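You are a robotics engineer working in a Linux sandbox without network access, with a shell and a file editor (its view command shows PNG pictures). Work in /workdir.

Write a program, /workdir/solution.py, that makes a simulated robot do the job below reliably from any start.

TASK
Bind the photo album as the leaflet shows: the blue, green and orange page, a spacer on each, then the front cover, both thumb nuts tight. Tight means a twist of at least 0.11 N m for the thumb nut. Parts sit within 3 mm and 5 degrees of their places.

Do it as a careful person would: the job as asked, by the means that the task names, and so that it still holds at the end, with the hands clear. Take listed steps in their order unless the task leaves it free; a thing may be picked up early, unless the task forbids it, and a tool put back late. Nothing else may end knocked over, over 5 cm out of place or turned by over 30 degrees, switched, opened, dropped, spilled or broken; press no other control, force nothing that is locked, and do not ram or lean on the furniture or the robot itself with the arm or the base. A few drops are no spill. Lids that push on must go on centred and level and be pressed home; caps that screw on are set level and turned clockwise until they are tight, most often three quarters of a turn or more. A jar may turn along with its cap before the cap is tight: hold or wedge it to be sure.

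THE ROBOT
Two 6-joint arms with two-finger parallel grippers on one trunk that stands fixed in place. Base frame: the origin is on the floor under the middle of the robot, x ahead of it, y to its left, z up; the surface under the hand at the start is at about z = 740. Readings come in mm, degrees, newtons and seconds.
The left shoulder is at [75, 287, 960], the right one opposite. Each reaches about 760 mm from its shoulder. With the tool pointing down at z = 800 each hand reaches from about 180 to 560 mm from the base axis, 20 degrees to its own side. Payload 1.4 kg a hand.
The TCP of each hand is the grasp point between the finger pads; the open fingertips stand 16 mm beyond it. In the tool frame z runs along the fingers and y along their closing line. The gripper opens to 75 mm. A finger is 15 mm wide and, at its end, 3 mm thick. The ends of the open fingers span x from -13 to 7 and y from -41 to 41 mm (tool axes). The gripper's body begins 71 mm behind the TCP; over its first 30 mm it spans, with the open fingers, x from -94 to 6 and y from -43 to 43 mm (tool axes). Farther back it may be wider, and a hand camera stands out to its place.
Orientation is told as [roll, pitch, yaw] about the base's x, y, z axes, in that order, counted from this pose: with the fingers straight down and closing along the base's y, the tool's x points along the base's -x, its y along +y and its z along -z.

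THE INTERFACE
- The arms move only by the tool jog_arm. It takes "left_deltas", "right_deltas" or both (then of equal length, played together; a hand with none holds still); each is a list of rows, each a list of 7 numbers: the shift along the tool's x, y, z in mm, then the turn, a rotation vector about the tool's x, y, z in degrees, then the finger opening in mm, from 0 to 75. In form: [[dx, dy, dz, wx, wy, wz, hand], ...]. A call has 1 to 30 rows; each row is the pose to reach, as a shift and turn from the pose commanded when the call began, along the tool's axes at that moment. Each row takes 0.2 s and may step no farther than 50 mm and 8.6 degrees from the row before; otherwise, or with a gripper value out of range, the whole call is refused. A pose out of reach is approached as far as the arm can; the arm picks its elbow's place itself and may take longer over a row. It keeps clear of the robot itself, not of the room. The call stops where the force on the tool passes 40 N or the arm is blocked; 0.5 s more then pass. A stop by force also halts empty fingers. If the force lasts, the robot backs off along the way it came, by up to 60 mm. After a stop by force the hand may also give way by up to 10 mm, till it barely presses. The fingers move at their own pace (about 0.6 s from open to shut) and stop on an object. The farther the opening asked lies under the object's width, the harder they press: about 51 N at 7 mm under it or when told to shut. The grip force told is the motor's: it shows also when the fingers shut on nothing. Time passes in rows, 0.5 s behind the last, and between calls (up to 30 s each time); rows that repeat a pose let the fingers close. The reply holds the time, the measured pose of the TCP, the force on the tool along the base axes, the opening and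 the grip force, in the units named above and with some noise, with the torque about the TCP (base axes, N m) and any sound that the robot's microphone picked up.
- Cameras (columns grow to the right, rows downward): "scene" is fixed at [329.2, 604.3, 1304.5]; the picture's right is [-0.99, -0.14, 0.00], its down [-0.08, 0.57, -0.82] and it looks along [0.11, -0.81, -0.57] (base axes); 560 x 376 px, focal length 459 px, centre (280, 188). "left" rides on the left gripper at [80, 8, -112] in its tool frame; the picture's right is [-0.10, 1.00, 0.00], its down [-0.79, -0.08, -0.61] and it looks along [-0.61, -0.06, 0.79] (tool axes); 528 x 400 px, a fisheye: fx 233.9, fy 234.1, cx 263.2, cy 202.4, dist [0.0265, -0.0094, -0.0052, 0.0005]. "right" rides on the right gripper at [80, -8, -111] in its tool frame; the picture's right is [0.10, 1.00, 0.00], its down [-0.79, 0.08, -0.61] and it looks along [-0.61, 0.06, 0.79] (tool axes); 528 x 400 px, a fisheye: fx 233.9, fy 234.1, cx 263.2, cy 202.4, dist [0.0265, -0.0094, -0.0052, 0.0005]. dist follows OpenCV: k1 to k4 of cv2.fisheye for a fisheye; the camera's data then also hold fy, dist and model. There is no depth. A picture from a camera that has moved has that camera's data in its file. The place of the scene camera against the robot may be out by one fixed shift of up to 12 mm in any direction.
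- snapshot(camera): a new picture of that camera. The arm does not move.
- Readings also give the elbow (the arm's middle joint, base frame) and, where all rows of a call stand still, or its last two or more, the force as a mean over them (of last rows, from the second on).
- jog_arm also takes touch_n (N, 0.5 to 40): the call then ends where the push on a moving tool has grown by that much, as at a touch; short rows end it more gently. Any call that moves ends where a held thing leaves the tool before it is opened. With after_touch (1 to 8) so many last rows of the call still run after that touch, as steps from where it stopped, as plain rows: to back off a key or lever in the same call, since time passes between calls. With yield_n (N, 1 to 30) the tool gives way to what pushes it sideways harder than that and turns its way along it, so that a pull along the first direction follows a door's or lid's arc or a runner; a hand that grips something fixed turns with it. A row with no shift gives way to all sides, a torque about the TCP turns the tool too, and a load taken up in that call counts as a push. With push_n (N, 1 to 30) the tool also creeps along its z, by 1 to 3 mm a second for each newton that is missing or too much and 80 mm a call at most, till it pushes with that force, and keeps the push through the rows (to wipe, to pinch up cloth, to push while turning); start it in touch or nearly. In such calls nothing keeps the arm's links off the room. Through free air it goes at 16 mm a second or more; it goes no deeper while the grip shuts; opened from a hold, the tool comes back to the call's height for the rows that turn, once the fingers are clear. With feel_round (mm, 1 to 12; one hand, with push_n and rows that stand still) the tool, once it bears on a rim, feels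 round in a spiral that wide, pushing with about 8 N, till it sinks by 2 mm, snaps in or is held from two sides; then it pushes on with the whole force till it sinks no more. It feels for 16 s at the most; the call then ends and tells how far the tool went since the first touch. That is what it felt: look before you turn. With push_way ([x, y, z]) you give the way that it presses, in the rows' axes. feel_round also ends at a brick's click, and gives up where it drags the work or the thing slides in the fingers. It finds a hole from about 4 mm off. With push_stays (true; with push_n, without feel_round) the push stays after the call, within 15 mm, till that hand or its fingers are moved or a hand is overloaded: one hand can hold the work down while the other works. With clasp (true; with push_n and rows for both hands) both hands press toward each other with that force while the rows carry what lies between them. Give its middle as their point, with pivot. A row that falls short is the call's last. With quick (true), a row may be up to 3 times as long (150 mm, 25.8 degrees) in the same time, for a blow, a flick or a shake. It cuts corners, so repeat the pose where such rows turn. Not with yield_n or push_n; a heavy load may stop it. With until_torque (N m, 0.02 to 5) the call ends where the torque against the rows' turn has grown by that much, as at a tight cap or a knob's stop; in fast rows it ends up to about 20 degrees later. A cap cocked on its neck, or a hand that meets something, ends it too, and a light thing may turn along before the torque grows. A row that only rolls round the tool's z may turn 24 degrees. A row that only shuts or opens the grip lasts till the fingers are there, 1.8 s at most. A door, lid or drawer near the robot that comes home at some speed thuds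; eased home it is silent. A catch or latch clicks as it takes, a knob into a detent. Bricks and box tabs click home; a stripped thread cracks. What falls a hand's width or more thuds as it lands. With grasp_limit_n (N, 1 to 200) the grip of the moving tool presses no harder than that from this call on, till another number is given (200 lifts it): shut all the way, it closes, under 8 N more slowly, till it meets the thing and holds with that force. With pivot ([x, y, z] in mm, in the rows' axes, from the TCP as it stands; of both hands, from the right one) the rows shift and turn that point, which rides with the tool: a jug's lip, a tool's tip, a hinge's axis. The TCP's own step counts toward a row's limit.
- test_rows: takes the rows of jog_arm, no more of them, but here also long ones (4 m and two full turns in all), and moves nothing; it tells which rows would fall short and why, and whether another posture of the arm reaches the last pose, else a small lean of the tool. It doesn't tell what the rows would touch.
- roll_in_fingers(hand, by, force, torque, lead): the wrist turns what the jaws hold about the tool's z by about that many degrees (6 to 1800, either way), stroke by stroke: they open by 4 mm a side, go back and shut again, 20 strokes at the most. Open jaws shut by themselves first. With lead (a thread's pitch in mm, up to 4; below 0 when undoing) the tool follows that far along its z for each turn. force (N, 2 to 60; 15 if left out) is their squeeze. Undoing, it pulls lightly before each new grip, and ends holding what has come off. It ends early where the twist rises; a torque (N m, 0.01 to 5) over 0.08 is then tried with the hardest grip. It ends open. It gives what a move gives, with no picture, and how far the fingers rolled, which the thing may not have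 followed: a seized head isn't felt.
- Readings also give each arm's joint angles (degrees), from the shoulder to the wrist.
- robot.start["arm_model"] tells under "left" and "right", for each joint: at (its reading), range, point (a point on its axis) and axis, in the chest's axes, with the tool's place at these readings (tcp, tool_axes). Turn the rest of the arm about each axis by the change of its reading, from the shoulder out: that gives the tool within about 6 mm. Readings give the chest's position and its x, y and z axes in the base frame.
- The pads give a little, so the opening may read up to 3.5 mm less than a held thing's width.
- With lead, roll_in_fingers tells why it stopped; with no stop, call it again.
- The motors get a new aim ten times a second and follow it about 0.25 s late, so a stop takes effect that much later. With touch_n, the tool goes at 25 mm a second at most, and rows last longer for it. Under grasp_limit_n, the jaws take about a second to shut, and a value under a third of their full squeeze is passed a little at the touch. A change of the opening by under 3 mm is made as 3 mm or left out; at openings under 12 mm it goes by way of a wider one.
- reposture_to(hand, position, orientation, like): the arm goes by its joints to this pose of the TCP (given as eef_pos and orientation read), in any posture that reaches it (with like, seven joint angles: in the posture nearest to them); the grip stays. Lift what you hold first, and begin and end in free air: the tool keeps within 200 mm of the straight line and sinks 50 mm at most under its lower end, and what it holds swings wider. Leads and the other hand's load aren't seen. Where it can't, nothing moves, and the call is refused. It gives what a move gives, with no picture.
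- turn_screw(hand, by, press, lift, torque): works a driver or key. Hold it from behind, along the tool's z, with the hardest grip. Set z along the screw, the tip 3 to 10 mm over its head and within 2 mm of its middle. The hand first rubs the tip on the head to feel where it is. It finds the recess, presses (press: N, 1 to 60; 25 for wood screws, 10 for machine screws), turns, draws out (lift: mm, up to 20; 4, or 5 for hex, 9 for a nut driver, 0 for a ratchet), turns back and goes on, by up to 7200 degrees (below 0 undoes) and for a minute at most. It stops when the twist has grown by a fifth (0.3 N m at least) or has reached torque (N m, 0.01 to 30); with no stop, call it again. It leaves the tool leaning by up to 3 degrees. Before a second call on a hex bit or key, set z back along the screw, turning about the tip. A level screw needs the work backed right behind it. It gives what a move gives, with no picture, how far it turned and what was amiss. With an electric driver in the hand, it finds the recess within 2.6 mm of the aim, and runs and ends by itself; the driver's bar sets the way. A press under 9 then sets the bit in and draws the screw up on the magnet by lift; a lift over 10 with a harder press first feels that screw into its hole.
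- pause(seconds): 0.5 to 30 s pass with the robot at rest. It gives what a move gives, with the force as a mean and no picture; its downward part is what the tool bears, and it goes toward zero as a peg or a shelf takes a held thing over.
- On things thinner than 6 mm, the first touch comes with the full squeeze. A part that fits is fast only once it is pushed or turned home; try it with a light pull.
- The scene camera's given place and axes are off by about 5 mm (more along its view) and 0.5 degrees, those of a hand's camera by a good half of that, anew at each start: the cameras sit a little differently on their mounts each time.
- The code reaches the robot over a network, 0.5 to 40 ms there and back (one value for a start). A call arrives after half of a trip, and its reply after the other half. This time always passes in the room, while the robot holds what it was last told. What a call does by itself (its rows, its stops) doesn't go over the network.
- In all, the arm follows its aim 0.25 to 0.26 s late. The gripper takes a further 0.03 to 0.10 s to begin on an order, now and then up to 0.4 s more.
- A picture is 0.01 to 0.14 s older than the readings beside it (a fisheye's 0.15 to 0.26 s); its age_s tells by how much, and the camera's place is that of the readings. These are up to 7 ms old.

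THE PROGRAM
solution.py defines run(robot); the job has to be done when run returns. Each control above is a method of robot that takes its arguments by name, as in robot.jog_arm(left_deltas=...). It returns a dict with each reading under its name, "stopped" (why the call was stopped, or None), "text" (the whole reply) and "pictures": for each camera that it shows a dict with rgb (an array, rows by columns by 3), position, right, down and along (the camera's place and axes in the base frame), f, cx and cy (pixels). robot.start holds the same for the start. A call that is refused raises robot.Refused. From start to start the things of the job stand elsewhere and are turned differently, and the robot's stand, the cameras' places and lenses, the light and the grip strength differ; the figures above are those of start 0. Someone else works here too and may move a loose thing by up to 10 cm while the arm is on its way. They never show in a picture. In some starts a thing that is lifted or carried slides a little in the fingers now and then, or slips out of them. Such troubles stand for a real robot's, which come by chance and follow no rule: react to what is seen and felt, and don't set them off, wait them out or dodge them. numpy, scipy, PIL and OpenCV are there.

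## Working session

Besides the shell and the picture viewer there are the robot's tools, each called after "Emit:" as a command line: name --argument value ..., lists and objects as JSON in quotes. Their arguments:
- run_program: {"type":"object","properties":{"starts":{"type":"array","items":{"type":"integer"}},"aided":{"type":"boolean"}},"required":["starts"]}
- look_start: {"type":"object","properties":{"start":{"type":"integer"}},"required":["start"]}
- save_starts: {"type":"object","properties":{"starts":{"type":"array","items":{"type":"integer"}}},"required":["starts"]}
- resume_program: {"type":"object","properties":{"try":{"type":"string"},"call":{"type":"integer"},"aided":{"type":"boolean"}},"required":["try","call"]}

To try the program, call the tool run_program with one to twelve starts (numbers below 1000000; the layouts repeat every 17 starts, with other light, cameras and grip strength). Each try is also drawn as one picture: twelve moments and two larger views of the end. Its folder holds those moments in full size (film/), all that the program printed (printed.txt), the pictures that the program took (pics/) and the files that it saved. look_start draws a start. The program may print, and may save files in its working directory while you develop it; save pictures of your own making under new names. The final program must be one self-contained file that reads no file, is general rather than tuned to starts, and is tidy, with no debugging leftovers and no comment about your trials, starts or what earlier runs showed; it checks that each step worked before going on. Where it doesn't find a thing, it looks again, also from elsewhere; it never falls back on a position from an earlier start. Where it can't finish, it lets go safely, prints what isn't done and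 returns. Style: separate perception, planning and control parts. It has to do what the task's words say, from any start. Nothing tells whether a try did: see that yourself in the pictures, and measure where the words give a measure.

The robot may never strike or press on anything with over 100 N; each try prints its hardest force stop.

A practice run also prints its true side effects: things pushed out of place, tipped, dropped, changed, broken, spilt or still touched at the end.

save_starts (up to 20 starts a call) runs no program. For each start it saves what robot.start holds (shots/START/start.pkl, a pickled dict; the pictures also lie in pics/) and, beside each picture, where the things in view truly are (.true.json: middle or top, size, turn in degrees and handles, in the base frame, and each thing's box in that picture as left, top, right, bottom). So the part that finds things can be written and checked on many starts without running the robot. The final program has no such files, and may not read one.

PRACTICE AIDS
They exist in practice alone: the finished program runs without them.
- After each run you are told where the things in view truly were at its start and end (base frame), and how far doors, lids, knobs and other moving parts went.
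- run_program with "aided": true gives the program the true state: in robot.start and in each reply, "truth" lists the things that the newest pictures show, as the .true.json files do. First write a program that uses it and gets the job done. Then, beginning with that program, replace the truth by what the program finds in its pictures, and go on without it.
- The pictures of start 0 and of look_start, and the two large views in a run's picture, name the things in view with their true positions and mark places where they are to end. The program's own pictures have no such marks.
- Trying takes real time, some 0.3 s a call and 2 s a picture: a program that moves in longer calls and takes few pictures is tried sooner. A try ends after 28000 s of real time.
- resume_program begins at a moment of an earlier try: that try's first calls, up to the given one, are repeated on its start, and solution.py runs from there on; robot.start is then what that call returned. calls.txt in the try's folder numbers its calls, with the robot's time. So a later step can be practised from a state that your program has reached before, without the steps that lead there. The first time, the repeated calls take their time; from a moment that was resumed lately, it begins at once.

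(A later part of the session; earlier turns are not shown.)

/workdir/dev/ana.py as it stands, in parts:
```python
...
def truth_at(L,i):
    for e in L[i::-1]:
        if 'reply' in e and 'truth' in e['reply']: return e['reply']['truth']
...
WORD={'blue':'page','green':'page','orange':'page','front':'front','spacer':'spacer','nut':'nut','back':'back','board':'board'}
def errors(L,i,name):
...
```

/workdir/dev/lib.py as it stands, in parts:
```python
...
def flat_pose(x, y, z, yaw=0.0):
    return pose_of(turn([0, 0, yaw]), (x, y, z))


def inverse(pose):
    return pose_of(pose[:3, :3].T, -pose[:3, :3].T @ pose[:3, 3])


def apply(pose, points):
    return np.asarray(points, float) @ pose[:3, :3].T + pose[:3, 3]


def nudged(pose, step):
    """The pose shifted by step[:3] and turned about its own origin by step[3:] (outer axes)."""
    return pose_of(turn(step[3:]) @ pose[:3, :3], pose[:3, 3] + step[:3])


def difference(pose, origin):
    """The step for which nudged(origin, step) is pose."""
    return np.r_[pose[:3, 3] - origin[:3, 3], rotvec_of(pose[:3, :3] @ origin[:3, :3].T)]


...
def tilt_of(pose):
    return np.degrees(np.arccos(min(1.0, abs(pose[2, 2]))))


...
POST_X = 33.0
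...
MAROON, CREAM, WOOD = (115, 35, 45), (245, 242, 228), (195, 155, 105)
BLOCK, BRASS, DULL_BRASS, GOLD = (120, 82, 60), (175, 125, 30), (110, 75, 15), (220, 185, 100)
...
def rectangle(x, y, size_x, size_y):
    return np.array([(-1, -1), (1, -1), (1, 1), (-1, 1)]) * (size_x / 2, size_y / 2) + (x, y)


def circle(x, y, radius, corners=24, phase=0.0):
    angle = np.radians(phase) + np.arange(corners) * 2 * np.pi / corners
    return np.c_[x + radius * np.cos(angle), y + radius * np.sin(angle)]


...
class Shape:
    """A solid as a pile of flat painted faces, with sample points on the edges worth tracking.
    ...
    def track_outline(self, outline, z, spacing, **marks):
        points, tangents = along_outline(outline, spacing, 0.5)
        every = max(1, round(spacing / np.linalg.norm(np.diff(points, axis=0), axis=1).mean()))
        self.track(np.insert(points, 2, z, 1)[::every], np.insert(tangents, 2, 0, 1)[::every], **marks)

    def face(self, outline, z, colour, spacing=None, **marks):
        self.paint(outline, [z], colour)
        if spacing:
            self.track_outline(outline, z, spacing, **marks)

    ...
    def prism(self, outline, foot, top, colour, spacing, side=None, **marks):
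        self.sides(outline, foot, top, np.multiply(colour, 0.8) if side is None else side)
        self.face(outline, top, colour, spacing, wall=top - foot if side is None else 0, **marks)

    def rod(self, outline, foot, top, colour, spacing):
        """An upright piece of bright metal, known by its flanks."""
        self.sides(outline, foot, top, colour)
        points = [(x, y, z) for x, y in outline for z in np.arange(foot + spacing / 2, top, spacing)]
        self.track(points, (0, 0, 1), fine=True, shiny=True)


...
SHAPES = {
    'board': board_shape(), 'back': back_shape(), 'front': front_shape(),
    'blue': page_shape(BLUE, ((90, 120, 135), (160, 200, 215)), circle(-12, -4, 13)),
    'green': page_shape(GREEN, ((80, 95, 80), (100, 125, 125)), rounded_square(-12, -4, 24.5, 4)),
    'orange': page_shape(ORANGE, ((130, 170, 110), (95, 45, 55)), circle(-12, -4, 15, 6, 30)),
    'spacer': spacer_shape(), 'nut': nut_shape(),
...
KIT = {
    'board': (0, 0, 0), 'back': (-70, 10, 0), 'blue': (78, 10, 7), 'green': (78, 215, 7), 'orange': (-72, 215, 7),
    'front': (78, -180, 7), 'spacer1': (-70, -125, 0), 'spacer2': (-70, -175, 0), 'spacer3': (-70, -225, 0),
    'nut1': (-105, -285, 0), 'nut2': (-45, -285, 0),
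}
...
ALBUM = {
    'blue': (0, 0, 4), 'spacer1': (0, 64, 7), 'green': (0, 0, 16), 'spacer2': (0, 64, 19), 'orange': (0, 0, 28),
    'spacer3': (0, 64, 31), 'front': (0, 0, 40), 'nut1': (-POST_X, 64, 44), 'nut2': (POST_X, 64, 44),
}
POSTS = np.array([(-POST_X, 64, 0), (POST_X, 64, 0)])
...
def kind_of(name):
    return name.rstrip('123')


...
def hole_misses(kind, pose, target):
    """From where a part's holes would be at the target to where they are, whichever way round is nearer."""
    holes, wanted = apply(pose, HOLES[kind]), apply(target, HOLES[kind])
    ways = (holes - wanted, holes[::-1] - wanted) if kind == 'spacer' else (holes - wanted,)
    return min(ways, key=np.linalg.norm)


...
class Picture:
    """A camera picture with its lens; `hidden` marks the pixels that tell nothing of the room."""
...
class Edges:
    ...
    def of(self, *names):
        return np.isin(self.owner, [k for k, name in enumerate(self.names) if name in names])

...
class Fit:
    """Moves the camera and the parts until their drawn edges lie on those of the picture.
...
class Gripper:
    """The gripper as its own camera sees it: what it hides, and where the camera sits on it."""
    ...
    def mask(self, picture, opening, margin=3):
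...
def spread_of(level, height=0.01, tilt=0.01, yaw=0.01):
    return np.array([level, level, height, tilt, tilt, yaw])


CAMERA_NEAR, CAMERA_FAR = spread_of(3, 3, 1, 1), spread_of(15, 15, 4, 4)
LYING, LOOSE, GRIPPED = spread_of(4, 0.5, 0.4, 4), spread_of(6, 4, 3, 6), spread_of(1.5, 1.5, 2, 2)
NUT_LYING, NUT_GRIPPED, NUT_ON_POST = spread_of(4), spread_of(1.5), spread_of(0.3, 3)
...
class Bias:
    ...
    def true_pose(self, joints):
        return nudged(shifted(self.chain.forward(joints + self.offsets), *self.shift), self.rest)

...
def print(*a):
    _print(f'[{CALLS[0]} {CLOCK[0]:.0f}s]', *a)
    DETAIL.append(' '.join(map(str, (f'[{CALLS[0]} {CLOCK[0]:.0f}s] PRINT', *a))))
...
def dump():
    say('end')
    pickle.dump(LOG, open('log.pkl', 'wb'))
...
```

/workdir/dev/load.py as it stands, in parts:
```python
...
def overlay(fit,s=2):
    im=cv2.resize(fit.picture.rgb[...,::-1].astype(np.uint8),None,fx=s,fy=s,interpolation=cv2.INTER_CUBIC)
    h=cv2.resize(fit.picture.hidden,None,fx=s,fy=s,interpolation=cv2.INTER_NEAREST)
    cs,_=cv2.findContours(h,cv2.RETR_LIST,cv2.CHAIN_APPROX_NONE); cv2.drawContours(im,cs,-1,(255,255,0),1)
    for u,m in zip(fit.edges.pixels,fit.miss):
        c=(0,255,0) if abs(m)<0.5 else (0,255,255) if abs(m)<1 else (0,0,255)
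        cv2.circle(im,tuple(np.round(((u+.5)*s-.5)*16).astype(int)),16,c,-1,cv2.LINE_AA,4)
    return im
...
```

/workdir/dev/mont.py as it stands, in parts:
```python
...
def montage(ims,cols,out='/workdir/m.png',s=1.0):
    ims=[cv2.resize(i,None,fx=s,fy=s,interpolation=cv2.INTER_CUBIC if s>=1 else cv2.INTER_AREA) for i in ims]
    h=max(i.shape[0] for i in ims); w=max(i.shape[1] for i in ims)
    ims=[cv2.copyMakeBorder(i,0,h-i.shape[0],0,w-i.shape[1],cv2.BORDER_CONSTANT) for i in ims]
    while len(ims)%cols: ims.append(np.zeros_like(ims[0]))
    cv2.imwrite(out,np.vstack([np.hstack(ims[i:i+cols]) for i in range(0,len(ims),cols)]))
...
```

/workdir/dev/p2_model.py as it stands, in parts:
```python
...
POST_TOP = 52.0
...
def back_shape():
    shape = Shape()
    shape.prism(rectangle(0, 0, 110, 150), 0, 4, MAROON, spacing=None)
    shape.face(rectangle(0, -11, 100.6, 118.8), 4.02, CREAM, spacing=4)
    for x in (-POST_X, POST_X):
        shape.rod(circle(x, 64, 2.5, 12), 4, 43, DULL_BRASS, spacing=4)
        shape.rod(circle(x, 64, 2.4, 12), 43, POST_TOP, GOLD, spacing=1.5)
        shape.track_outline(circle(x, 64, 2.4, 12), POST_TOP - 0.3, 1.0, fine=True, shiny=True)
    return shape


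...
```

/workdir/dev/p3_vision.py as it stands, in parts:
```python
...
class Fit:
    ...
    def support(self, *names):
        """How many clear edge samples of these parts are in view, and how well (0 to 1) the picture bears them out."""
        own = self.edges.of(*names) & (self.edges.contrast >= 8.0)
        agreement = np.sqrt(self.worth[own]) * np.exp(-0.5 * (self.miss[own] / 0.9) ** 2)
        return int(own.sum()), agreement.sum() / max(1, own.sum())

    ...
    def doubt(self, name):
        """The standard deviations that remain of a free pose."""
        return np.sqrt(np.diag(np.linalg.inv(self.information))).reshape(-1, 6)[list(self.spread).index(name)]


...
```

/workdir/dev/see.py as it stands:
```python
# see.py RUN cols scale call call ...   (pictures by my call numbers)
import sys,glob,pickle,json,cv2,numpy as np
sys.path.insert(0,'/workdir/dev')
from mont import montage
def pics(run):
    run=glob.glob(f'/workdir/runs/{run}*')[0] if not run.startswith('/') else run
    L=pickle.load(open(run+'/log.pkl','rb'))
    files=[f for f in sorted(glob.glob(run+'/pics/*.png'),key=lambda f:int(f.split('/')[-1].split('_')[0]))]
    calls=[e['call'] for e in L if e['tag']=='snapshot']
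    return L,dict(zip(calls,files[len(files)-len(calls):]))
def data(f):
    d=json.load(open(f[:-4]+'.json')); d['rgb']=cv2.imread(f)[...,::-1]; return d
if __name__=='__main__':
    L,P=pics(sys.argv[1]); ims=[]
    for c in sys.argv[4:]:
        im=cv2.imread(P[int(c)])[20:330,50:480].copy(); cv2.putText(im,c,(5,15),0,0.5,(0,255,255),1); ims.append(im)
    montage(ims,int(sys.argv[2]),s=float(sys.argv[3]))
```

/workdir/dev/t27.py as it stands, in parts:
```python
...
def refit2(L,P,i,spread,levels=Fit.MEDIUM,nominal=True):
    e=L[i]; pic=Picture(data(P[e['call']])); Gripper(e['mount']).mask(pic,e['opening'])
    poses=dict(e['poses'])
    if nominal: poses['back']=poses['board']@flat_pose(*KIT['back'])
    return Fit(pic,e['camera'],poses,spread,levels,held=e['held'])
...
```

View /workdir/m.png

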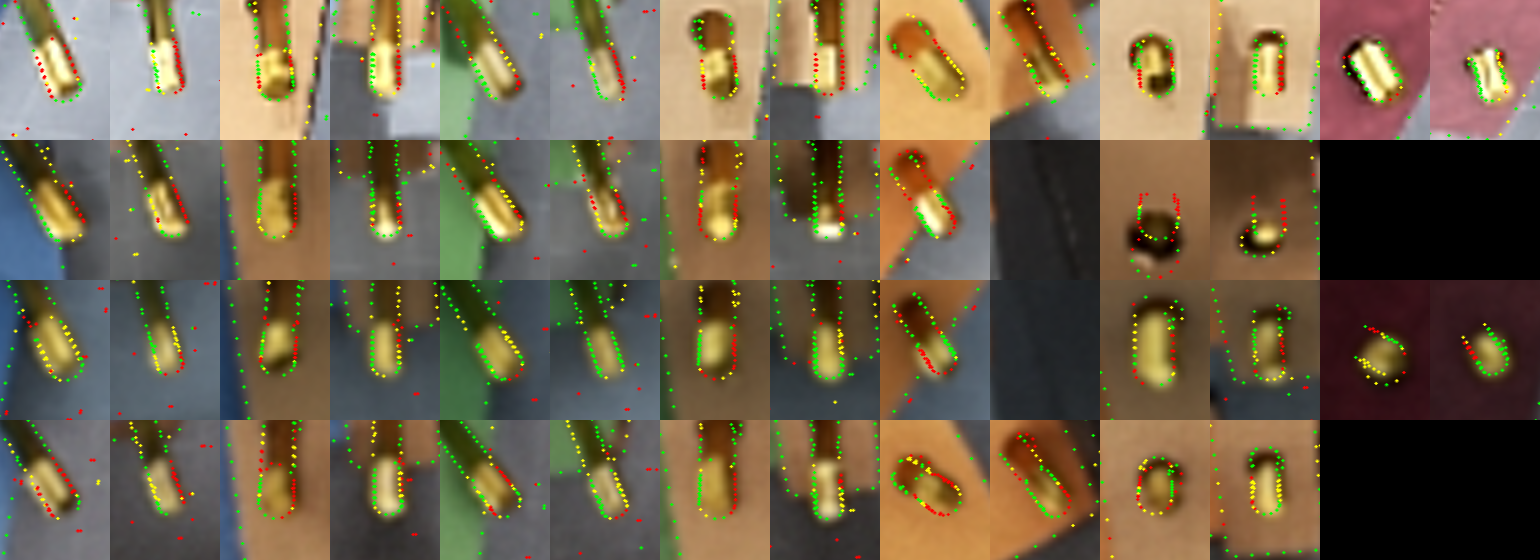

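```bash
cd /workdir/dev; cat > t28.py <<'E'
from t27 import *
import lib
cases=[]
for run in ('014_start102','014_start105','014_start109','014_start110'):
    L,P=pics(run); seen=set()
    for i,e in enumerate(L):
        if e['tag']=='look' and not e['held'] and e['needed'] and e['needed'][0] not in seen and np.linalg.norm((e['poses'][e['needed'][0]]-e['poses']['back'])[:2,3])<75 and kind_of(e['needed'][0])!='nut':
            name=e['needed'][0]; seen.add(name)
            if (run[-3:],e['call']) in (('105',208),('109',366)): continue
            cases.append((run,L,P,i,name))
def back(rs,rt,top):
    shape = Shape()
    shape.prism(rectangle(0, 0, 110, 150), 0, 4, MAROON, spacing=None)
    shape.face(rectangle(0, -11, 100.6, 118.8), 4.02, CREAM, spacing=4)
    for x in (-POST_X, POST_X):
        shape.rod(circle(x, 64, rs, 12), 4, 43, DULL_BRASS, spacing=4)
        shape.rod(circle(x, 64, rt, 12), 43, top, GOLD, spacing=1.5)
        shape.track_outline(circle(x, 64, rt, 12), top - 0.02, 1.0, fine=True, shiny=True)
    return shape
for rs,rt,top in ((2.5,2.4,52),(2.3,2.2,52),(2.2,2.0,52),(2.0,1.8,52),(2.2,2.0,51.4)):
    lib.SHAPES['back']=back(rs,rt,top); rows=[]
    for run,L,P,i,name in cases:
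        f=refit2(L,P,i,{'camera':CAMERA_NEAR,name:GRIPPED,'back':spread_of(0.8,yaw=0.8)},Fit.FINE+((2.5,0),))
        E=f.edges; own=E.of('back')&(E.contrast>8); ag=np.sqrt(f.worth)*np.exp(-.5*(f.miss/0.6)**2)
        z=E.points[:,2]
        B=inverse(f.poses['board'])
        tips=apply(B@f.poses['back'],POSTS)[:,:2]-apply(flat_pose(*KIT['back']),POSTS)[:,:2]
        holes=hole_misses(kind_of(name),B@f.poses[name],B@f.poses['back']@flat_pose(*ALBUM[name]))
        rows.append([np.mean(ag[own&(z>5)&(z<43)]) if (own&(z>5)&(z<43)).any() else np.nan,ag[own&(z>43)&(z<top-.03)].mean(),ag[own&(z>top-.03)].mean(),*tips.mean(0),*holes.mean(0)])
    rows=np.array(rows); print(rs,rt,top,np.nanmean(rows,0),np.nanstd(rows,0)[3:])
E
python t28.py
```

```text
[0 0s] 2.5 2.4 52 [ 0.56  0.43  0.51 -0.12 -0.    0.68  0.34 -0.6 ] [0.37 0.31 0.55 0.45 0.49]
[0 0s] 2.3 2.2 52 [ 0.54  0.47  0.52 -0.09 -0.07  0.64  0.42 -0.59] [0.36 0.34 0.6  0.43 0.49]
[0 0s] 2.2 2.0 52 [ 0.53  0.48  0.51 -0.08 -0.18  0.63  0.54 -0.59] [0.38 0.28 0.61 0.45 0.5 ]
[0 0s] 2.0 1.8 52 [ 0.51  0.52  0.5  -0.04 -0.19  0.58  0.55 -0.59] [0.39 0.29 0.63 0.45 0.5 ]
[0 0s] 2.2 2.0 51.4 [ 0.52  0.5   0.51  0.1  -0.11  0.45  0.46 -0.58] [0.37 0.33 0.66 0.43 0.5 ]
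```

```bash
cd /workdir/dev; python - <<'E'
s=open('p2_model.py').read()
s=s.replace('''        shape.rod(circle(x, 64, 2.5, 12), 4, 43, DULL_BRASS, spacing=4)
        shape.rod(circle(x, 64, 2.4, 12), 43, POST_TOP, GOLD, spacing=1.5)
        shape.track_outline(circle(x, 64, 2.4, 12), POST_TOP - 0.3, 1.0, fine=True, shiny=True)
''','''        shape.rod(circle(x, 64, 2.4, 12), 4, 43, DULL_BRASS, spacing=4)
        shape.rod(circle(x, 64, 2.0, 12), 43, POST_TOP - 0.5, GOLD, spacing=2)
        shape.track_outline(circle(x, 64, 2.0, 12), POST_TOP - 0.5, 1.0, fine=True, shiny=True)
''')
open('p2_model.py','w').write(s)
E
cat > t29.py <<'E'
from t27 import *
def bench(runs,per=4):
  for run in runs:
    L,P=pics(run); rows={}
    for i,e in enumerate(L):
        if e['tag']=='look' and e['held'] and e['poses'][e['held']][2,3]>795:
            name=e['held']; key=(name,e['side'][0],round(tilt_of(e['pose'])/7)*7)
            if len(rows.get(key,[]))>=per: continue
            d0=errors(L,i,name)
            if d0 is None or np.abs(d0[:3]).max()>8: continue
            f=refit2(L,P,i,{'camera':CAMERA_NEAR,name:NUT_GRIPPED if 'nut' in name else GRIPPED*2})
            e['poses']=dict(f.poses); d=errors(L,i,name)
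            rows.setdefault(key,[]).append(np.r_[d0[:3],d[:3],f.support(*[n for n in f.poses if n!=name])[1],f.support(name)])
    for k,v in rows.items(): print(run[-3:],str(k).ljust(22),len(v),np.mean(v,0))
if __name__=='__main__': bench(sys.argv[1:])
E
(python t29.py 014_start102 014_start105 > o1.txt & python t29.py 014_start109 014_start110 > o2.txt; wait; cat o1.txt o2.txt)
```

```text
[0 0s] 102 ('blue', 'r', 21)      4 [ -0.18  -0.18   0.47  -0.11  -0.21   0.49   0.63 224.5    0.62]
[0 0s] 102 ('spacer1', 'r', 7)    3 [-0.05 -0.02 -0.5   0.27 -0.01 -0.88  0.64 56.    0.72]
[0 0s] 102 ('green', 'l', 21)     4 [ -0.01   0.33   0.15   0.06   0.37   0.09   0.65 211.25   0.62]
[0 0s] 102 ('spacer2', 'r', 7)    4 [-0.02  0.05 -0.19  0.31  0.11 -0.57  0.63 55.    0.73]
[0 0s] 102 ('orange', 'l', 14)    4 [ -0.14   0.21   0.91  -0.05   0.2    0.86   0.68 204.     0.67]
[0 0s] 102 ('spacer3', 'r', 7)    4 [ 0.04 -0.21 -0.17  0.69 -0.18 -0.75  0.66 55.    0.71]
[0 0s] 102 ('front', 'r', 21)     4 [  0.03  -0.14   1.24  -0.08  -0.14   1.13   0.61 210.75   0.61]
[0 0s] 102 ('nut1', 'r', 7)       4 [ 0.47  0.76  0.18  0.54  0.9   0.24  0.62 30.    0.71]
[0 0s] 102 ('nut2', 'r', 14)      4 [-0.01  0.25 -0.05  0.16  0.38 -0.04  0.67 30.5   0.73]
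[0 0s] 105 ('blue', 'l', 21)      4 [ -0.1   -0.84   0.36   0.02  -0.66   0.33   0.61 209.5    0.74]
[0 0s] 105 ('spacer1', 'l', 14)   4 [ 0.03 -0.63 -0.16  0.22 -0.64 -0.3   0.63 54.5   0.65]
[0 0s] 105 ('green', 'l', 14)     4 [ -0.14  -0.33   0.24  -0.01  -0.29   0.2    0.62 215.25   0.72]
[0 0s] 105 ('spacer2', 'l', 14)   4 [ 0.36 -0.16 -1.07  0.7  -0.22 -1.39  0.6  55.25  0.56]
[0 0s] 105 ('orange', 'l', 0)     4 [ -0.08   0.38   0.53  -0.02   0.33   0.39   0.64 208.     0.72]
[0 0s] 105 ('spacer3', 'l', 14)   4 [ 0.17  0.46 -0.06  0.48  0.43 -0.34  0.61 55.25  0.61]
[0 0s] 105 ('spacer3', 'l', 0)    4 [ 2.7  -0.77 -2.33  2.04 -0.67 -1.27  0.65 55.25  0.61]
[0 0s] 105 ('front', 'r', 28)     4 [ -0.55   1.42   3.16  -0.69   1.26   3.15   0.51 208.5    0.57]
[0 0s] 109 ('blue', 'l', 21)      4 [ -0.15   0.06   0.38  -0.08   0.14   0.36   0.64 221.5    0.74]
[0 0s] 109 ('spacer1', 'l', 7)    4 [-0.74 -0.1   0.02 -0.98 -0.01  0.2   0.69 56.    0.66]
[0 0s] 109 ('green', 'l', 14)     3 [  0.19   0.38   0.4    0.27   0.4    0.33   0.7  211.67   0.7 ]
[0 0s] 109 ('spacer2', 'l', 14)   3 [ 0.02  0.2   0.42  0.    0.18  0.46  0.67 55.    0.67]
[0 0s] 109 ('orange', 'l', 0)     4 [ -0.18   0.31   0.66  -0.13   0.32   0.62   0.71 202.5    0.75]
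[0 0s] 109 ('spacer3', 'l', 28)   4 [ 0.46  0.25 -0.22  0.73  0.34 -0.39  0.64 53.5   0.58]
[0 0s] 109 ('front', 'r', 35)     4 [ -0.19   0.86   0.89  -0.26   0.91   0.96   0.63 198.     0.53]
[0 0s] 109 ('nut1', 'l', 0)       4 [-0.04  0.65 -0.51 -0.04  0.48 -0.46  0.76 28.25  0.67]
[0 0s] 109 ('nut2', 'l', 7)       4 [-0.28  0.65  0.23 -0.09  0.86  0.25  0.71 29.5   0.7 ]
[0 0s] 109 ('nut2', 'l', 0)       4 [ 0.56 -0.89  0.71  0.4  -0.67  0.72  0.71 27.25  0.31]
[0 0s] 110 ('blue', 'l', 14)      4 [ -0.16  -0.43   0.48  -0.01  -0.28   0.46   0.62 221.75   0.74]
[0 0s] 110 ('spacer1', 'l', 7)    4 [-0.14  0.08 -0.06 -0.23  0.11  0.07  0.64 55.    0.67]
[0 0s] 110 ('green', 'l', 7)      3 [  0.07  -0.12   0.05   0.13  -0.04   0.04   0.64 211.     0.71]
[0 0s] 110 ('spacer2', 'l', 14)   4 [-0.17  0.05 -0.24 -0.15  0.04 -0.29  0.62 55.    0.64]
[0 0s] 110 ('orange', 'l', 0)     3 [  0.1   -0.02   1.03   0.18   0.08   1.08   0.66 202.67   0.69]
[0 0s] 110 ('spacer3', 'l', 0)    4 [ 0.19  0.47 -0.59  0.35  0.5  -0.74  0.63 57.    0.55]
```

```bash
cd /workdir/dev; grep -v " look " ../runs/014_start105/detail.txt | cut -c1-190 | awk -F'[][ ]' '$2>=166 && $2<=330' | head -90
```

```text
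[166 330s] placed [-0.91  1.44 -0.7  -0.91  1.66 -0.74]
[166 330s] checkpoint
[166 330s] ===== put on spacer3
[166 330s] carry right 5.39 relay [407.15 -25.36 749.  ] 1.11 lean 7.0 heading 0.79 1.11
[169 342s] grasp miss [-1.5   2.45 -0.66  0.25  0.23  0.21]
[171 346s] grasp miss [-0.35  0.09  0.37  0.1  -0.11 -0.11]
[172 347s] closed 17.0
[180 361s] ===== put on spacer3
[180 361s] carry left 1.14 direct [419.76 147.47 780.  ] 0.42 lean 14.0 heading 1.1 0.42
[184 374s] grasp miss [-1.29  1.2  -0.87  0.68  0.24  0.31]
[186 378s] grasp miss [ 1.99  0.42  2.52  0.07 -0.38 -0.17]
[188 382s] grasp miss [ 0.85  0.31  0.68 -0.05 -0.46  0.25]
[189 384s] closed 17.0
[195 396s] holes [-0.5   0.11  2.95 -0.5   0.25  3.02] slid [ 0.04 -0.    0.28 -0.16 -0.3   0.08]
[197 398s] in [ 0.45  0.48 -0.95  0.44  0.87 -0.92]
[199 404s] in after wiggle [-0.39  1.2  -3.11 -0.39  0.91 -3.24]
[201 407s] PRINT Trying to put on spacer3: spacer3 is not where it should be
[204 412s] ===== put on spacer3
[206 414s]   candidate spacer3 [420.8  148.12 791.53] 0.07 0.44 [92.    0.71  0.95  0.91]
[206 414s]   candidate spacer3 [426.26 147.24 784.84] 0.4 2.07 [87.    0.74  0.95  0.9 ]
[206 414s]   candidate spacer3 [338.22  81.59 747.43] 91.49 0.15 [105.     0.39   0.88   0.68]
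[206 414s]   candidate spacer3 [338.35  68.99 747.71] 91.75 0.08 [105.     0.41   0.88   0.67]
[206 414s]   candidate spacer3 [337.77  94.7  747.71] 91.25 0.37 [106.     0.36   0.88   0.68]
[206 414s]   candidate spacer3 [338.49  53.25 748.51] 91.59 0.39 [105.     0.41   0.88   0.65]
[206 414s]   candidate spacer3 [369.8  108.77 780.53] 89.8 0.48 [91.    0.23  0.96  0.81]
[206 414s]   candidate spacer3 [339.01  45.9  747.63] 91.7 0.19 [105.     0.4    0.87   0.62]
[206 414s] found spacer3 [426.26 147.24 784.84] 0.4 2.07 moved [ 5.69 -1.07 -7.55 -0.29 -1.99  0.26]
[206 414s] carry left 0.02 direct [419.86 147.45 780.  ] 0.33 lean 0.0 heading 0.4 0.33
[208 422s] grasp miss [-1.13 -1.25  0.22  0.1   0.13 -0.19]
[210 426s] grasp miss [ 1.16 -0.31  1.97 -0.14 -0.45 -0.32]
[212 430s] grasp miss [ 1.6   0.13 -2.37  0.16  0.95  0.06]
[214 435s] grasp miss [-0.09 -0.92  0.03  0.01  0.05 -0.27]
[215 436s] closed 17.0
[221 447s] holes [-0.95 -0.3   3.09 -0.95 -0.26  3.17] slid [ 0.25 -0.06 -0.96  0.    0.6  -0.09]
[223 451s] holes [-0.78  0.48  2.71 -0.78  0.6   2.02] slid [ 0.59  0.05 -1.43  0.06  1.1  -0.03]
[225 455s] holes [ 1.22 -0.54  2.54  1.22 -0.38  3.15] slid [ 0.51 -0.05 -1.4  -0.12  0.88 -0.03]
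[227 459s] holes [0.   0.69 3.12 0.   0.05 2.88] slid [ 0.77 -0.05 -1.83 -0.05  1.21  0.39]
[229 462s] in [-0.76  1.05 -1.72 -0.77  0.88 -2.42]
[231 464s] down 7.28 [-0.76  0.98 19.64 -0.77  0.82 18.77] [-0.5  0.8  8.2]
[233 470s] CAUGHT 1 [ 1.45  0.57 16.18  1.45  0.03 16.29]
[235 472s] down 4.29 [ 0.68  0.41  9.99  0.67  0.52 10.37] [ 0.  -0.1  4.4]
[237 478s] CAUGHT 2 [1.37 0.61 7.01 1.37 0.25 6.75]
[239 480s] down -1.5 [1.21 0.55 3.9  1.21 0.58 3.81] [ 0.5 -0.2  2.4]
[241 486s] CAUGHT 3 [1.83 0.46 3.54 1.82 0.94 4.28]
[243 488s] down -1.5 [1.85 0.52 3.49 1.84 0.74 4.04] [-0.8  0.5  2.1]
[245 494s] CAUGHT 4 [1.76 1.03 4.4  1.76 0.77 4.34]
[247 496s] down -1.5 [1.67 1.06 4.5  1.68 0.81 4.32] [ 1.2 -0.4  5.3]
[249 502s] PRINT Trying to put on spacer3: spacer3 is not where it should be
[252 507s] ===== put on spacer3
[254 509s]   candidate spacer3 [417.9  148.58 781.7 ] 0.11 0.67 [100.     0.57   0.96   0.89]
[254 509s]   candidate spacer3 [419.55 148.26 779.18] 0.19 0.19 [95.    0.65  0.95  0.9 ]
[254 509s]   candidate spacer3 [338.12  83.58 747.74] 91.45 0.46 [105.     0.42   0.88   0.68]
[254 509s]   candidate spacer3 [338.54  68.92 747.53] 91.8 0.04 [105.     0.44   0.88   0.67]
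[254 509s]   candidate spacer3 [338.51  54.05 748.37] 91.7 0.12 [105.     0.46   0.88   0.64]
[254 509s]   candidate spacer3 [337.92  91.69 747.57] 91.44 0.21 [105.     0.43   0.88   0.68]
[254 509s]   candidate spacer3 [338.76  42.1  748.84] 91.28 0.6 [105.     0.44   0.86   0.62]
[254 509s]   candidate spacer3 [337.51 104.2  748.02] 91.15 0.62 [105.     0.39   0.88   0.66]
[254 509s] found spacer3 [419.55 148.26 779.18] 0.19 0.19 moved [-2.13 -0.37 -5.06 -0.24  0.17  0.41]
[254 509s] checkpoint
[254 509s] ===== put on front
[257 519s]   candidate front [ 571.98 -102.5   755.51] 0.84 0.63 [182.     0.56   0.96   0.89]
[257 519s]   candidate front [419.5   86.16 787.65] -0.36 4.32 [237.     0.27   0.84   0.7 ]
[257 519s]   candidate front [ 571.81 -102.52  755.67] 0.78 0.72 [176.     0.55   0.96   0.9 ]
[257 519s]   candidate front [ 565.33 -102.81  755.6 ] -178.06 5.03 [192.     0.28   0.96   0.71]
[257 519s]   candidate front [ 573.36 -102.47  754.46] 0.7 0.62 [174.     0.55   0.96   0.89]
[257 519s] found front [ 571.98 -102.5   755.51] 0.84 0.63 moved [ 0.31 -0.31 -0.49  0.53  0.35 -0.27]
[257 519s] carry right 4.47 direct [420.21  83.3  789.  ] 0.12 lean 28.0 heading 0.55 0.12
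[259 528s] grasp miss [0.9  2.58 1.09 0.39 0.36 0.3 ]
[261 532s] grasp miss [-0.19  0.41  0.42  0.36 -0.08  0.02]
[262 534s] closed 36.5
[268 547s] holes [-0.75 -1.06  2.07 -0.76 -0.67  1.69] slid [ 0.15  0.02 -0.18 -0.18  0.02 -0.01]
[270 552s] holes [-0.92  0.47  1.99 -0.92  0.33  1.87] slid [ 0.08  0.1   0.01 -0.25  0.03  0.  ]
[272 556s] holes [-1.48 -0.32  1.79 -1.48 -0.11  1.85] slid [ 0.04  0.06  0.04 -0.23 -0.01  0.  ]
[274 561s] holes [-0.35 -0.64  1.88 -0.35 -0.63  1.76] slid [-0.04  0.15  0.2  -0.26 -0.    0.07]
[276 565s] holes [ 0.78 -0.32  1.69  0.78 -0.42  1.86] slid [-0.12  0.21  0.34 -0.21 -0.06  0.09]
[278 568s] in [ 1.15  0.09  1.63  1.15 -0.05  1.63]
[280 574s] in after wiggle [4.66 1.95 1.88 4.65 1.77 2.29]
[282 578s] holes [-1.56  1.16  2.08 -1.56  1.25  1.98] slid [-0.11  0.18  0.3  -0.28  0.15  0.15]
[284 583s] holes [-0.52  0.41  1.79 -0.52  0.25  1.76] slid [-0.09  0.22  0.32 -0.25  0.17  0.13]
[286 586s] in [1.5  1.63 1.66 1.5  1.47 1.55]
[288 592s] in after wiggle [3.44 0.72 1.92 3.44 0.32 1.96]
[290 596s] holes [ 0.14 -0.35  1.95  0.14  0.04  1.79] slid [-0.09  0.19  0.29 -0.33  0.28  0.11]
[292 599s] in [ 0.4  -0.21  1.61  0.4   0.2   1.55]
[294 605s] in after wiggle [2.65 2.11 1.89 2.65 1.81 2.17]
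[296 609s] holes [0.21 0.75 2.99 0.2  1.57 3.17] slid [-0.15  0.25  0.29 -0.18  0.36  0.19]
[298 614s] holes [-1.89  0.11  2.02 -1.89  0.08  1.79] slid [-0.18  0.28  0.38 -0.21  0.24  0.1 ]
[300 618s] holes [ 0.05 -1.91  2.42  0.05 -1.86  2.27] slid [-0.18  0.27  0.36 -0.13  0.27  0.18]
[302 622s] holes [-1.27 -0.1   1.91 -1.27 -0.26  1.94] slid [-0.13  0.26  0.31 -0.19  0.36  0.19]
[304 627s] holes [-0.77 -0.38  1.94 -0.77 -0.15  1.8 ] slid [-0.11  0.19  0.2  -0.23  0.33  0.16]
[306 629s] in [-0.75 -0.32  1.89 -0.75  0.16  1.72]
```

```bash
cd /workdir/dev; cat > t30.py <<'E'
from t27 import *
L,P=pics('014_start105'); ims=[]
for c in (278,):
    i=[k for k,e in enumerate(L) if e['tag']=='look' and e['call']==c][-1]
    e=L[i]; print({n:difference(inverse(e['poses']['board'])@e['poses'][n],flat_pose(*KIT['back'])@flat_pose(*ALBUM[n])) for n in ('blue','spacer1','green','spacer2','orange','spacer3')})
    print([ (t['name'],t['centre'],t['yaw'],t['tilt'],t['foot_top_z']) for t in truth_at(L,i) if 'centre' in t and 'yaw' in t])
    f=refit2(L,P,i,{'camera':CAMERA_NEAR,'front':GRIPPED,'orange':spread_of(1,yaw=1),'spacer3':spread_of(1,yaw=1)})
    print(difference(f.camera,e['camera']),f.doubt('camera'),hole_misses('front',f.poses['front'],f.poses['back']@flat_pose(0,0,52)))
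    ims.append(overlay(f,3)[:1000])
montage(ims,1)
E
python t30.py
```

```text
[0 0s] {'blue': array([-0.02, -0.72, -0.15,  0.03,  0.39, -0.03]), 'spacer1': array([ 0.88, -0.54, -1.04,  0.1 ,  0.22, -0.37]), 'green': array([ 0.59, -0.63, -0.77,  0.45,  0.32, -0.37]), 'spacer2': array([ 1.16, -0.11, -0.08,  0.29,  0.27, -0.85]), 'orange': array([-1.05, -0.93, -0.76,  0.06,  0.04, -0.65]), 'spacer3': array([ 0.73, -0.47, -0.82,  0.1 , -0.16, -0.93])}
[0 0s] [('album page', [414.0, 79.0, 759.0], -90.0, 0, [753.0, 765.0]), ('album spacer', [415.0, 143.0, 760.0], -90.0, 0, [756.0, 765.0]), ('album page', [415.0, 79.0, 771.0], -90.0, 0, [765.0, 776.0]), ('album spacer', [415.0, 143.0, 772.0], -91.0, 0, [768.0, 777.0]), ('album page', [413.0, 79.0, 782.0], -90.0, 0, [776.0, 789.0]), ('album spacer', [415.0, 144.0, 784.0], -91.0, 0, [780.0, 789.0]), ('front cover', [416.0, 76.0, 808.0], -91.0, 1, [799.0, 816.0]), ('thumb nut', [379.0, -215.0, 755.0], -90.0, 0, [749.0, 761.0]), ('thumb nut', [454.0, -198.0, 755.0], 169.0, 0, [749.0, 761.0]), ('back cover', [414.0, 80.0, 775.0], -90.0, 0, [749.0, 801.0]), ('photo album project board', [484.0, 70.0, 748.0], -90.0, 0, [740.0, 756.0]), ('photo album leaflet', [768.0, 70.0, 873.0], -95.0, 0, [740.0, 1005.0])]
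[0 0s] [-0.38 -0.09 -1.36  0.07 -0.26 -0.02] [0.19 0.46 0.4  0.05 0.09 0.06] [[ 3.47 -0.97  0.71]
 [ 3.48 -2.37  1.07]]
```

View /workdir/m.png

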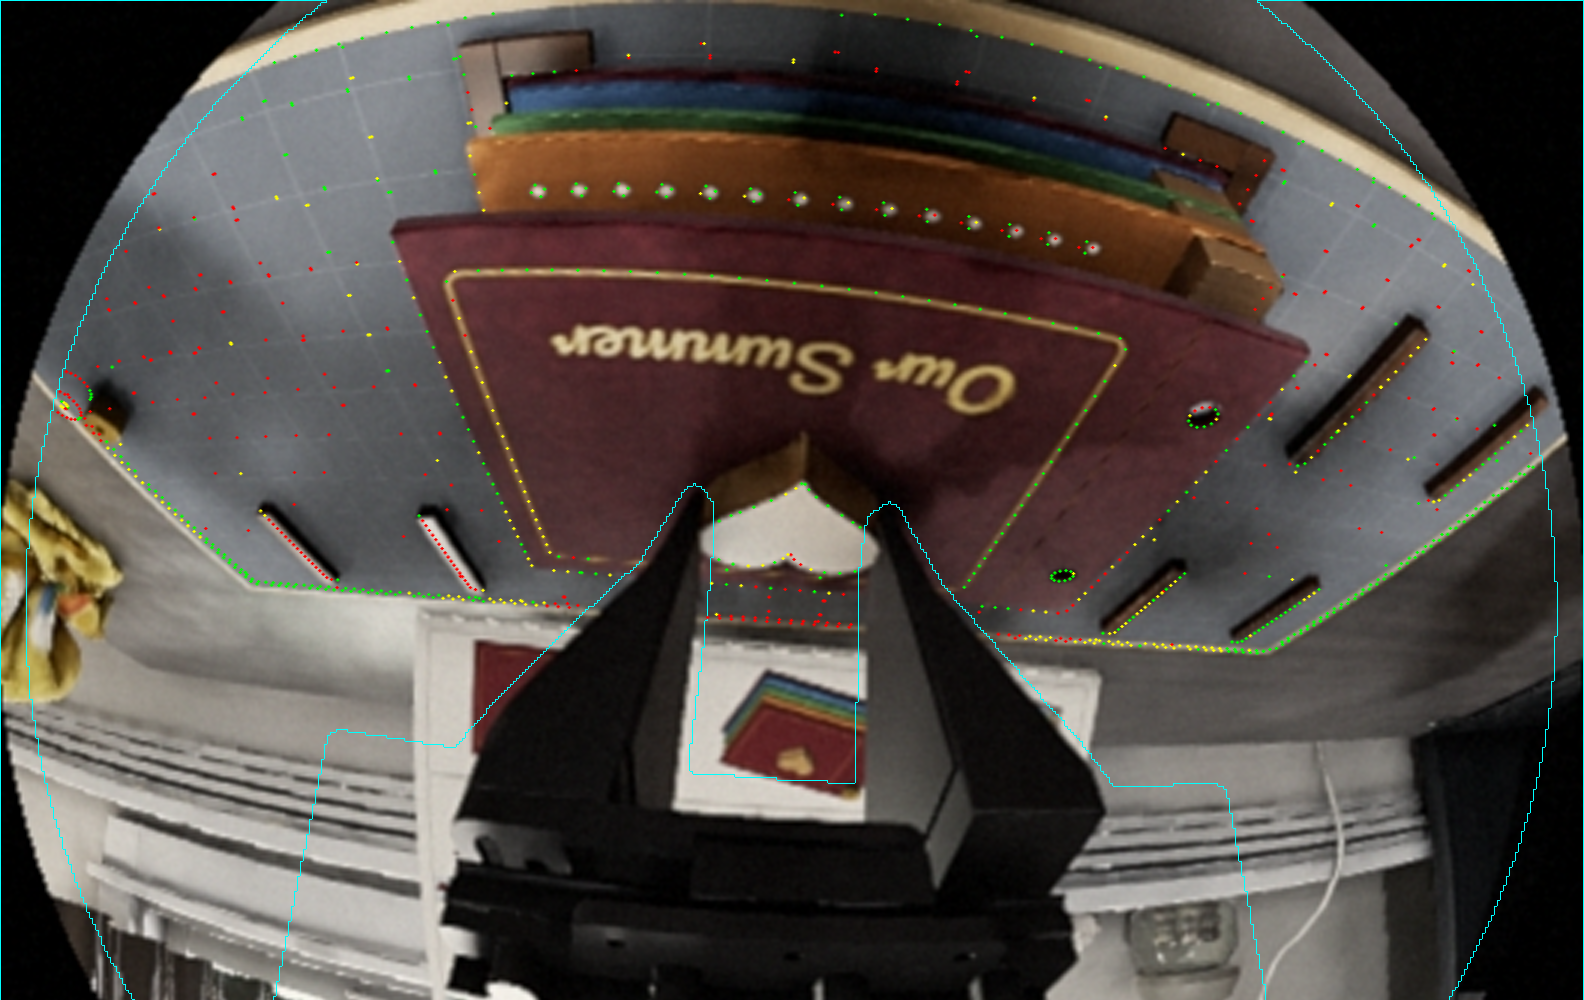

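```bash
cd /workdir/dev; cat > mkbench.py <<'E'
from ana import *
cases=[]
for run in sys.argv[2:]:
    L,P=pics(run); rows={}; last=None
    for i,e in enumerate(L):
        if e['tag']=='look' and e['held'] and e['poses'][e['held']][2,3]>797 and e['call']!=last:
            name=e['held']; key=(name,e['side'][0],round(tilt_of(e['pose'])/7)*7); last=e['call']
            if rows.get(key,0)>=3: continue
            T=truth_at(L,i); b=[t for t in T if 'board' in t['name']]
            d=errors(L,i,name)
            if d is None or np.abs(d[:3]).max()>8: continue
            B=true_pose(b[0]); B[2,3]=749
            est=B@inverse(e['poses']['board'])@e['poses'][name]
            t=min([t for t in T if WORD[kind_of(name)] in t['name']],key=lambda t:np.linalg.norm((true_pose(t)-est)[:3,3]))
            if t['tilt']>0.5 and 'nut' not in name: 
                pass
            rows[key]=rows.get(key,0)+1
            true=true_pose(t); true[2,3]=t['centre'][2]-t['size'][2]/2 if t['tilt'] else true[2,3]
            cases.append(dict(run=run[-3:],key=key,file=P[e['call']],e=e,true=inverse(B)@true))
pickle.dump(cases,open(sys.argv[1],'wb')); print(len(cases))
E
python mkbench.py bench.pkl 014_start102 014_start105 014_start109 014_start110
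cat > bench.py <<'E'
from ana import *
import lib, multiprocessing as mp
cases=pickle.load(open('bench.pkl','rb'))
def one(k):
    c=cases[k]; e=c['e']; name=e['held']; rng=np.random.default_rng(k)
    pic=Picture(data(c['file'])); Gripper(e['mount']).mask(pic,e['opening'])
    poses=dict(e['poses']); back=poses['back']=poses['board']@flat_pose(*KIT['back'])
    order=list(ALBUM); under=order[:order.index(name)]
    for n in under: poses[n]=back@flat_pose(*ALBUM[n])
    cam=nudged(e['camera'],rng.normal(size=6)*[1,1,1,.3,.3,.3]); poses[name]=cam@inverse(e['camera'])@poses[name]
    spread={'camera':CAMERA_NEAR,name:NUT_GRIPPED if 'nut' in name else GRIPPED,'back':spread_of(.6,yaw=.6)}
    for n in under: spread[n]=spread_of(.8,.3,.2,.8)
    f=Fit(pic,cam,poses,spread,Fit.MEDIUM,held=name)
    d=difference(inverse(poses['board'])@f.poses[name],c['true'])
    return np.r_[d[:3],f.support(*[n for n in f.poses if n!=name])[1],f.support(name),f.doubt('camera')[:3]],f
def one_(k): return one(k)[0]
def bench(title,verbose=False):
    cv2.setNumThreads(0)
    with mp.Pool(2) as p: R=np.array(p.map(one_,range(len(cases))))
    groups={}
    for c,r in zip(cases,R): groups.setdefault((c['run'],*c['key']),[]).append(r)
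    if verbose:
        for k,v in groups.items(): print(str(k).ljust(30),np.mean(v,0))
    out=[title.ljust(14)]
    for g,test in (('pages',lambda k:k in('blue','green','orange')),('front',lambda k:k=='front'),('spacer',lambda k:'spacer' in k),('nut',lambda k:'nut' in k)):
        m=np.array([test(c['key'][0]) and not (c['run']=='105' and c['key']==('spacer3','l',0)) for c in cases])
        out+= [g,R[m,:3].mean(0),R[m,:3].std(0)]
    print(*out,'room',R[:,3].mean().round(3))
    return R
if __name__=='__main__': bench('now',True)
E
export OMP_NUM_THREADS=1 OPENBLAS_NUM_THREADS=1; time python bench.py
```

```text
[0 0s] 96
[0 0s] ('102', 'blue', 'r', 21)       [  0.02  -0.14   0.47   0.63 224.     0.62   0.18   0.3    0.21]
[0 0s] ('102', 'spacer1', 'r', 7)     [ 0.04 -0.11 -0.26  0.64 56.    0.72  0.22  0.28  0.25]
[0 0s] ('102', 'green', 'l', 21)      [ -0.07   0.49  -0.18   0.65 214.     0.63   0.16   0.3    0.21]
[0 0s] ('102', 'spacer2', 'r', 7)     [ 0.08 -0.21 -0.06  0.63 55.    0.73  0.26  0.29  0.29]
[0 0s] ('102', 'orange', 'l', 14)     [ -0.23   0.07   1.01   0.68 204.33   0.67   0.27   0.36   0.43]
[0 0s] ('102', 'spacer3', 'r', 7)     [ 0.29 -0.2  -0.82  0.66 55.    0.71  0.28  0.3   0.34]
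[0 0s] ('102', 'front', 'r', 21)      [ -0.12  -0.15   0.71   0.61 211.67   0.61   0.2    0.28   0.29]
[0 0s] ('102', 'nut1', 'r', 7)        [ 0.5   0.9   0.47  0.61 29.67  0.73  0.33  0.53  0.48]
[0 0s] ('102', 'nut2', 'r', 14)       [-0.06  0.57  0.18  0.69 30.33  0.73  0.36  0.39  0.3 ]
[0 0s] ('105', 'blue', 'l', 21)       [  0.15  -0.87   0.47   0.61 209.     0.74   0.19   0.32   0.27]
[0 0s] ('105', 'spacer1', 'l', 14)    [ 0.12 -0.66 -0.45  0.63 55.    0.65  0.18  0.27  0.23]
[0 0s] ('105', 'green', 'l', 14)      [  0.05  -0.15   0.19   0.62 215.67   0.72   0.2    0.33   0.22]
[0 0s] ('105', 'spacer2', 'l', 14)    [ 0.76 -0.47 -1.14  0.6  55.33  0.55  0.19  0.28  0.26]
[0 0s] ('105', 'orange', 'l', 0)      [  0.04   0.4    0.34   0.64 207.67   0.71   0.4    0.43   0.38]
[0 0s] ('105', 'spacer3', 'l', 14)    [ 0.6   0.17 -0.26  0.62 55.67  0.61  0.21  0.3   0.33]
[0 0s] ('105', 'spacer3', 'l', 0)     [ 2.61 -0.64 -4.48  0.66 55.33  0.57  0.33  0.31  0.31]
[0 0s] ('105', 'front', 'r', 28)      [ -0.59   1.67   2.23   0.56 207.67   0.57   0.18   0.47   0.4 ]
[0 0s] ('109', 'blue', 'l', 21)       [ -0.07   0.02   0.29   0.64 222.     0.74   0.18   0.31   0.22]
[0 0s] ('109', 'spacer1', 'l', 7)     [-0.8  -0.06  0.12  0.69 56.    0.65  0.21  0.24  0.21]
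[0 0s] ('109', 'green', 'l', 14)      [  0.28   0.45  -0.02   0.7  212.     0.7    0.17   0.28   0.2 ]
[0 0s] ('109', 'spacer2', 'l', 14)    [ 0.29 -0.29  0.2   0.68 54.5   0.68  0.18  0.26  0.25]
[0 0s] ('109', 'orange', 'l', 0)      [  0.     0.51   0.36   0.72 202.67   0.76   0.38   0.37   0.38]
[0 0s] ('109', 'spacer3', 'l', 28)    [ 0.29  0.28 -0.3   0.65 53.67  0.54  0.15  0.27  0.3 ]
[0 0s] ('109', 'front', 'r', 35)      [ -0.65   1.23   0.96   0.63 198.67   0.52   0.17   0.36   0.32]
[0 0s] ('109', 'nut1', 'l', 0)        [-0.11  0.39 -0.08  0.73 28.67  0.64  0.31  0.33  0.34]
[0 0s] ('109', 'nut2', 'l', 7)        [-0.13  0.41  0.9   0.72 29.33  0.69  0.27  0.24  0.26]
[0 0s] ('109', 'nut2', 'l', 0)        [ 0.79  0.33  0.89  0.75 27.33  0.34  0.35  0.26  0.27]
[0 0s] ('110', 'blue', 'l', 14)       [ -0.17  -0.45   0.4    0.63 223.33   0.73   0.19   0.3    0.2 ]
[0 0s] ('110', 'spacer1', 'l', 7)     [-0.12 -0.15 -0.14  0.64 55.    0.67  0.22  0.25  0.23]
[0 0s] ('110', 'green', 'l', 7)       [  0.18   0.19   0.25   0.65 213.5    0.71   0.23   0.31   0.21]
[0 0s] ('110', 'spacer2', 'l', 14)    [-0.33 -0.16 -0.12  0.61 54.67  0.64  0.18  0.26  0.25]
[0 0s] ('110', 'orange', 'l', 0)      [  0.12   0.07   0.63   0.67 203.     0.71   0.38   0.46   0.41]
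[0 0s] ('110', 'spacer3', 'l', 0)     [ 0.31  0.17 -0.3   0.63 57.    0.59  0.36  0.31  0.33]
[0 0s] now            pages [0.02 0.04 0.35] [0.26 0.48 0.47] front [-0.45  0.92  1.3 ] [0.32 0.82 0.88] spacer [ 0.12 -0.14 -0.31] [0.48 0.38 0.43] nut [0.2  0.52 0.47] [0.51 0.3  0.45] room 0.65
real	0m12.802s
user	0m24.097s
sys	0m0.198s
```

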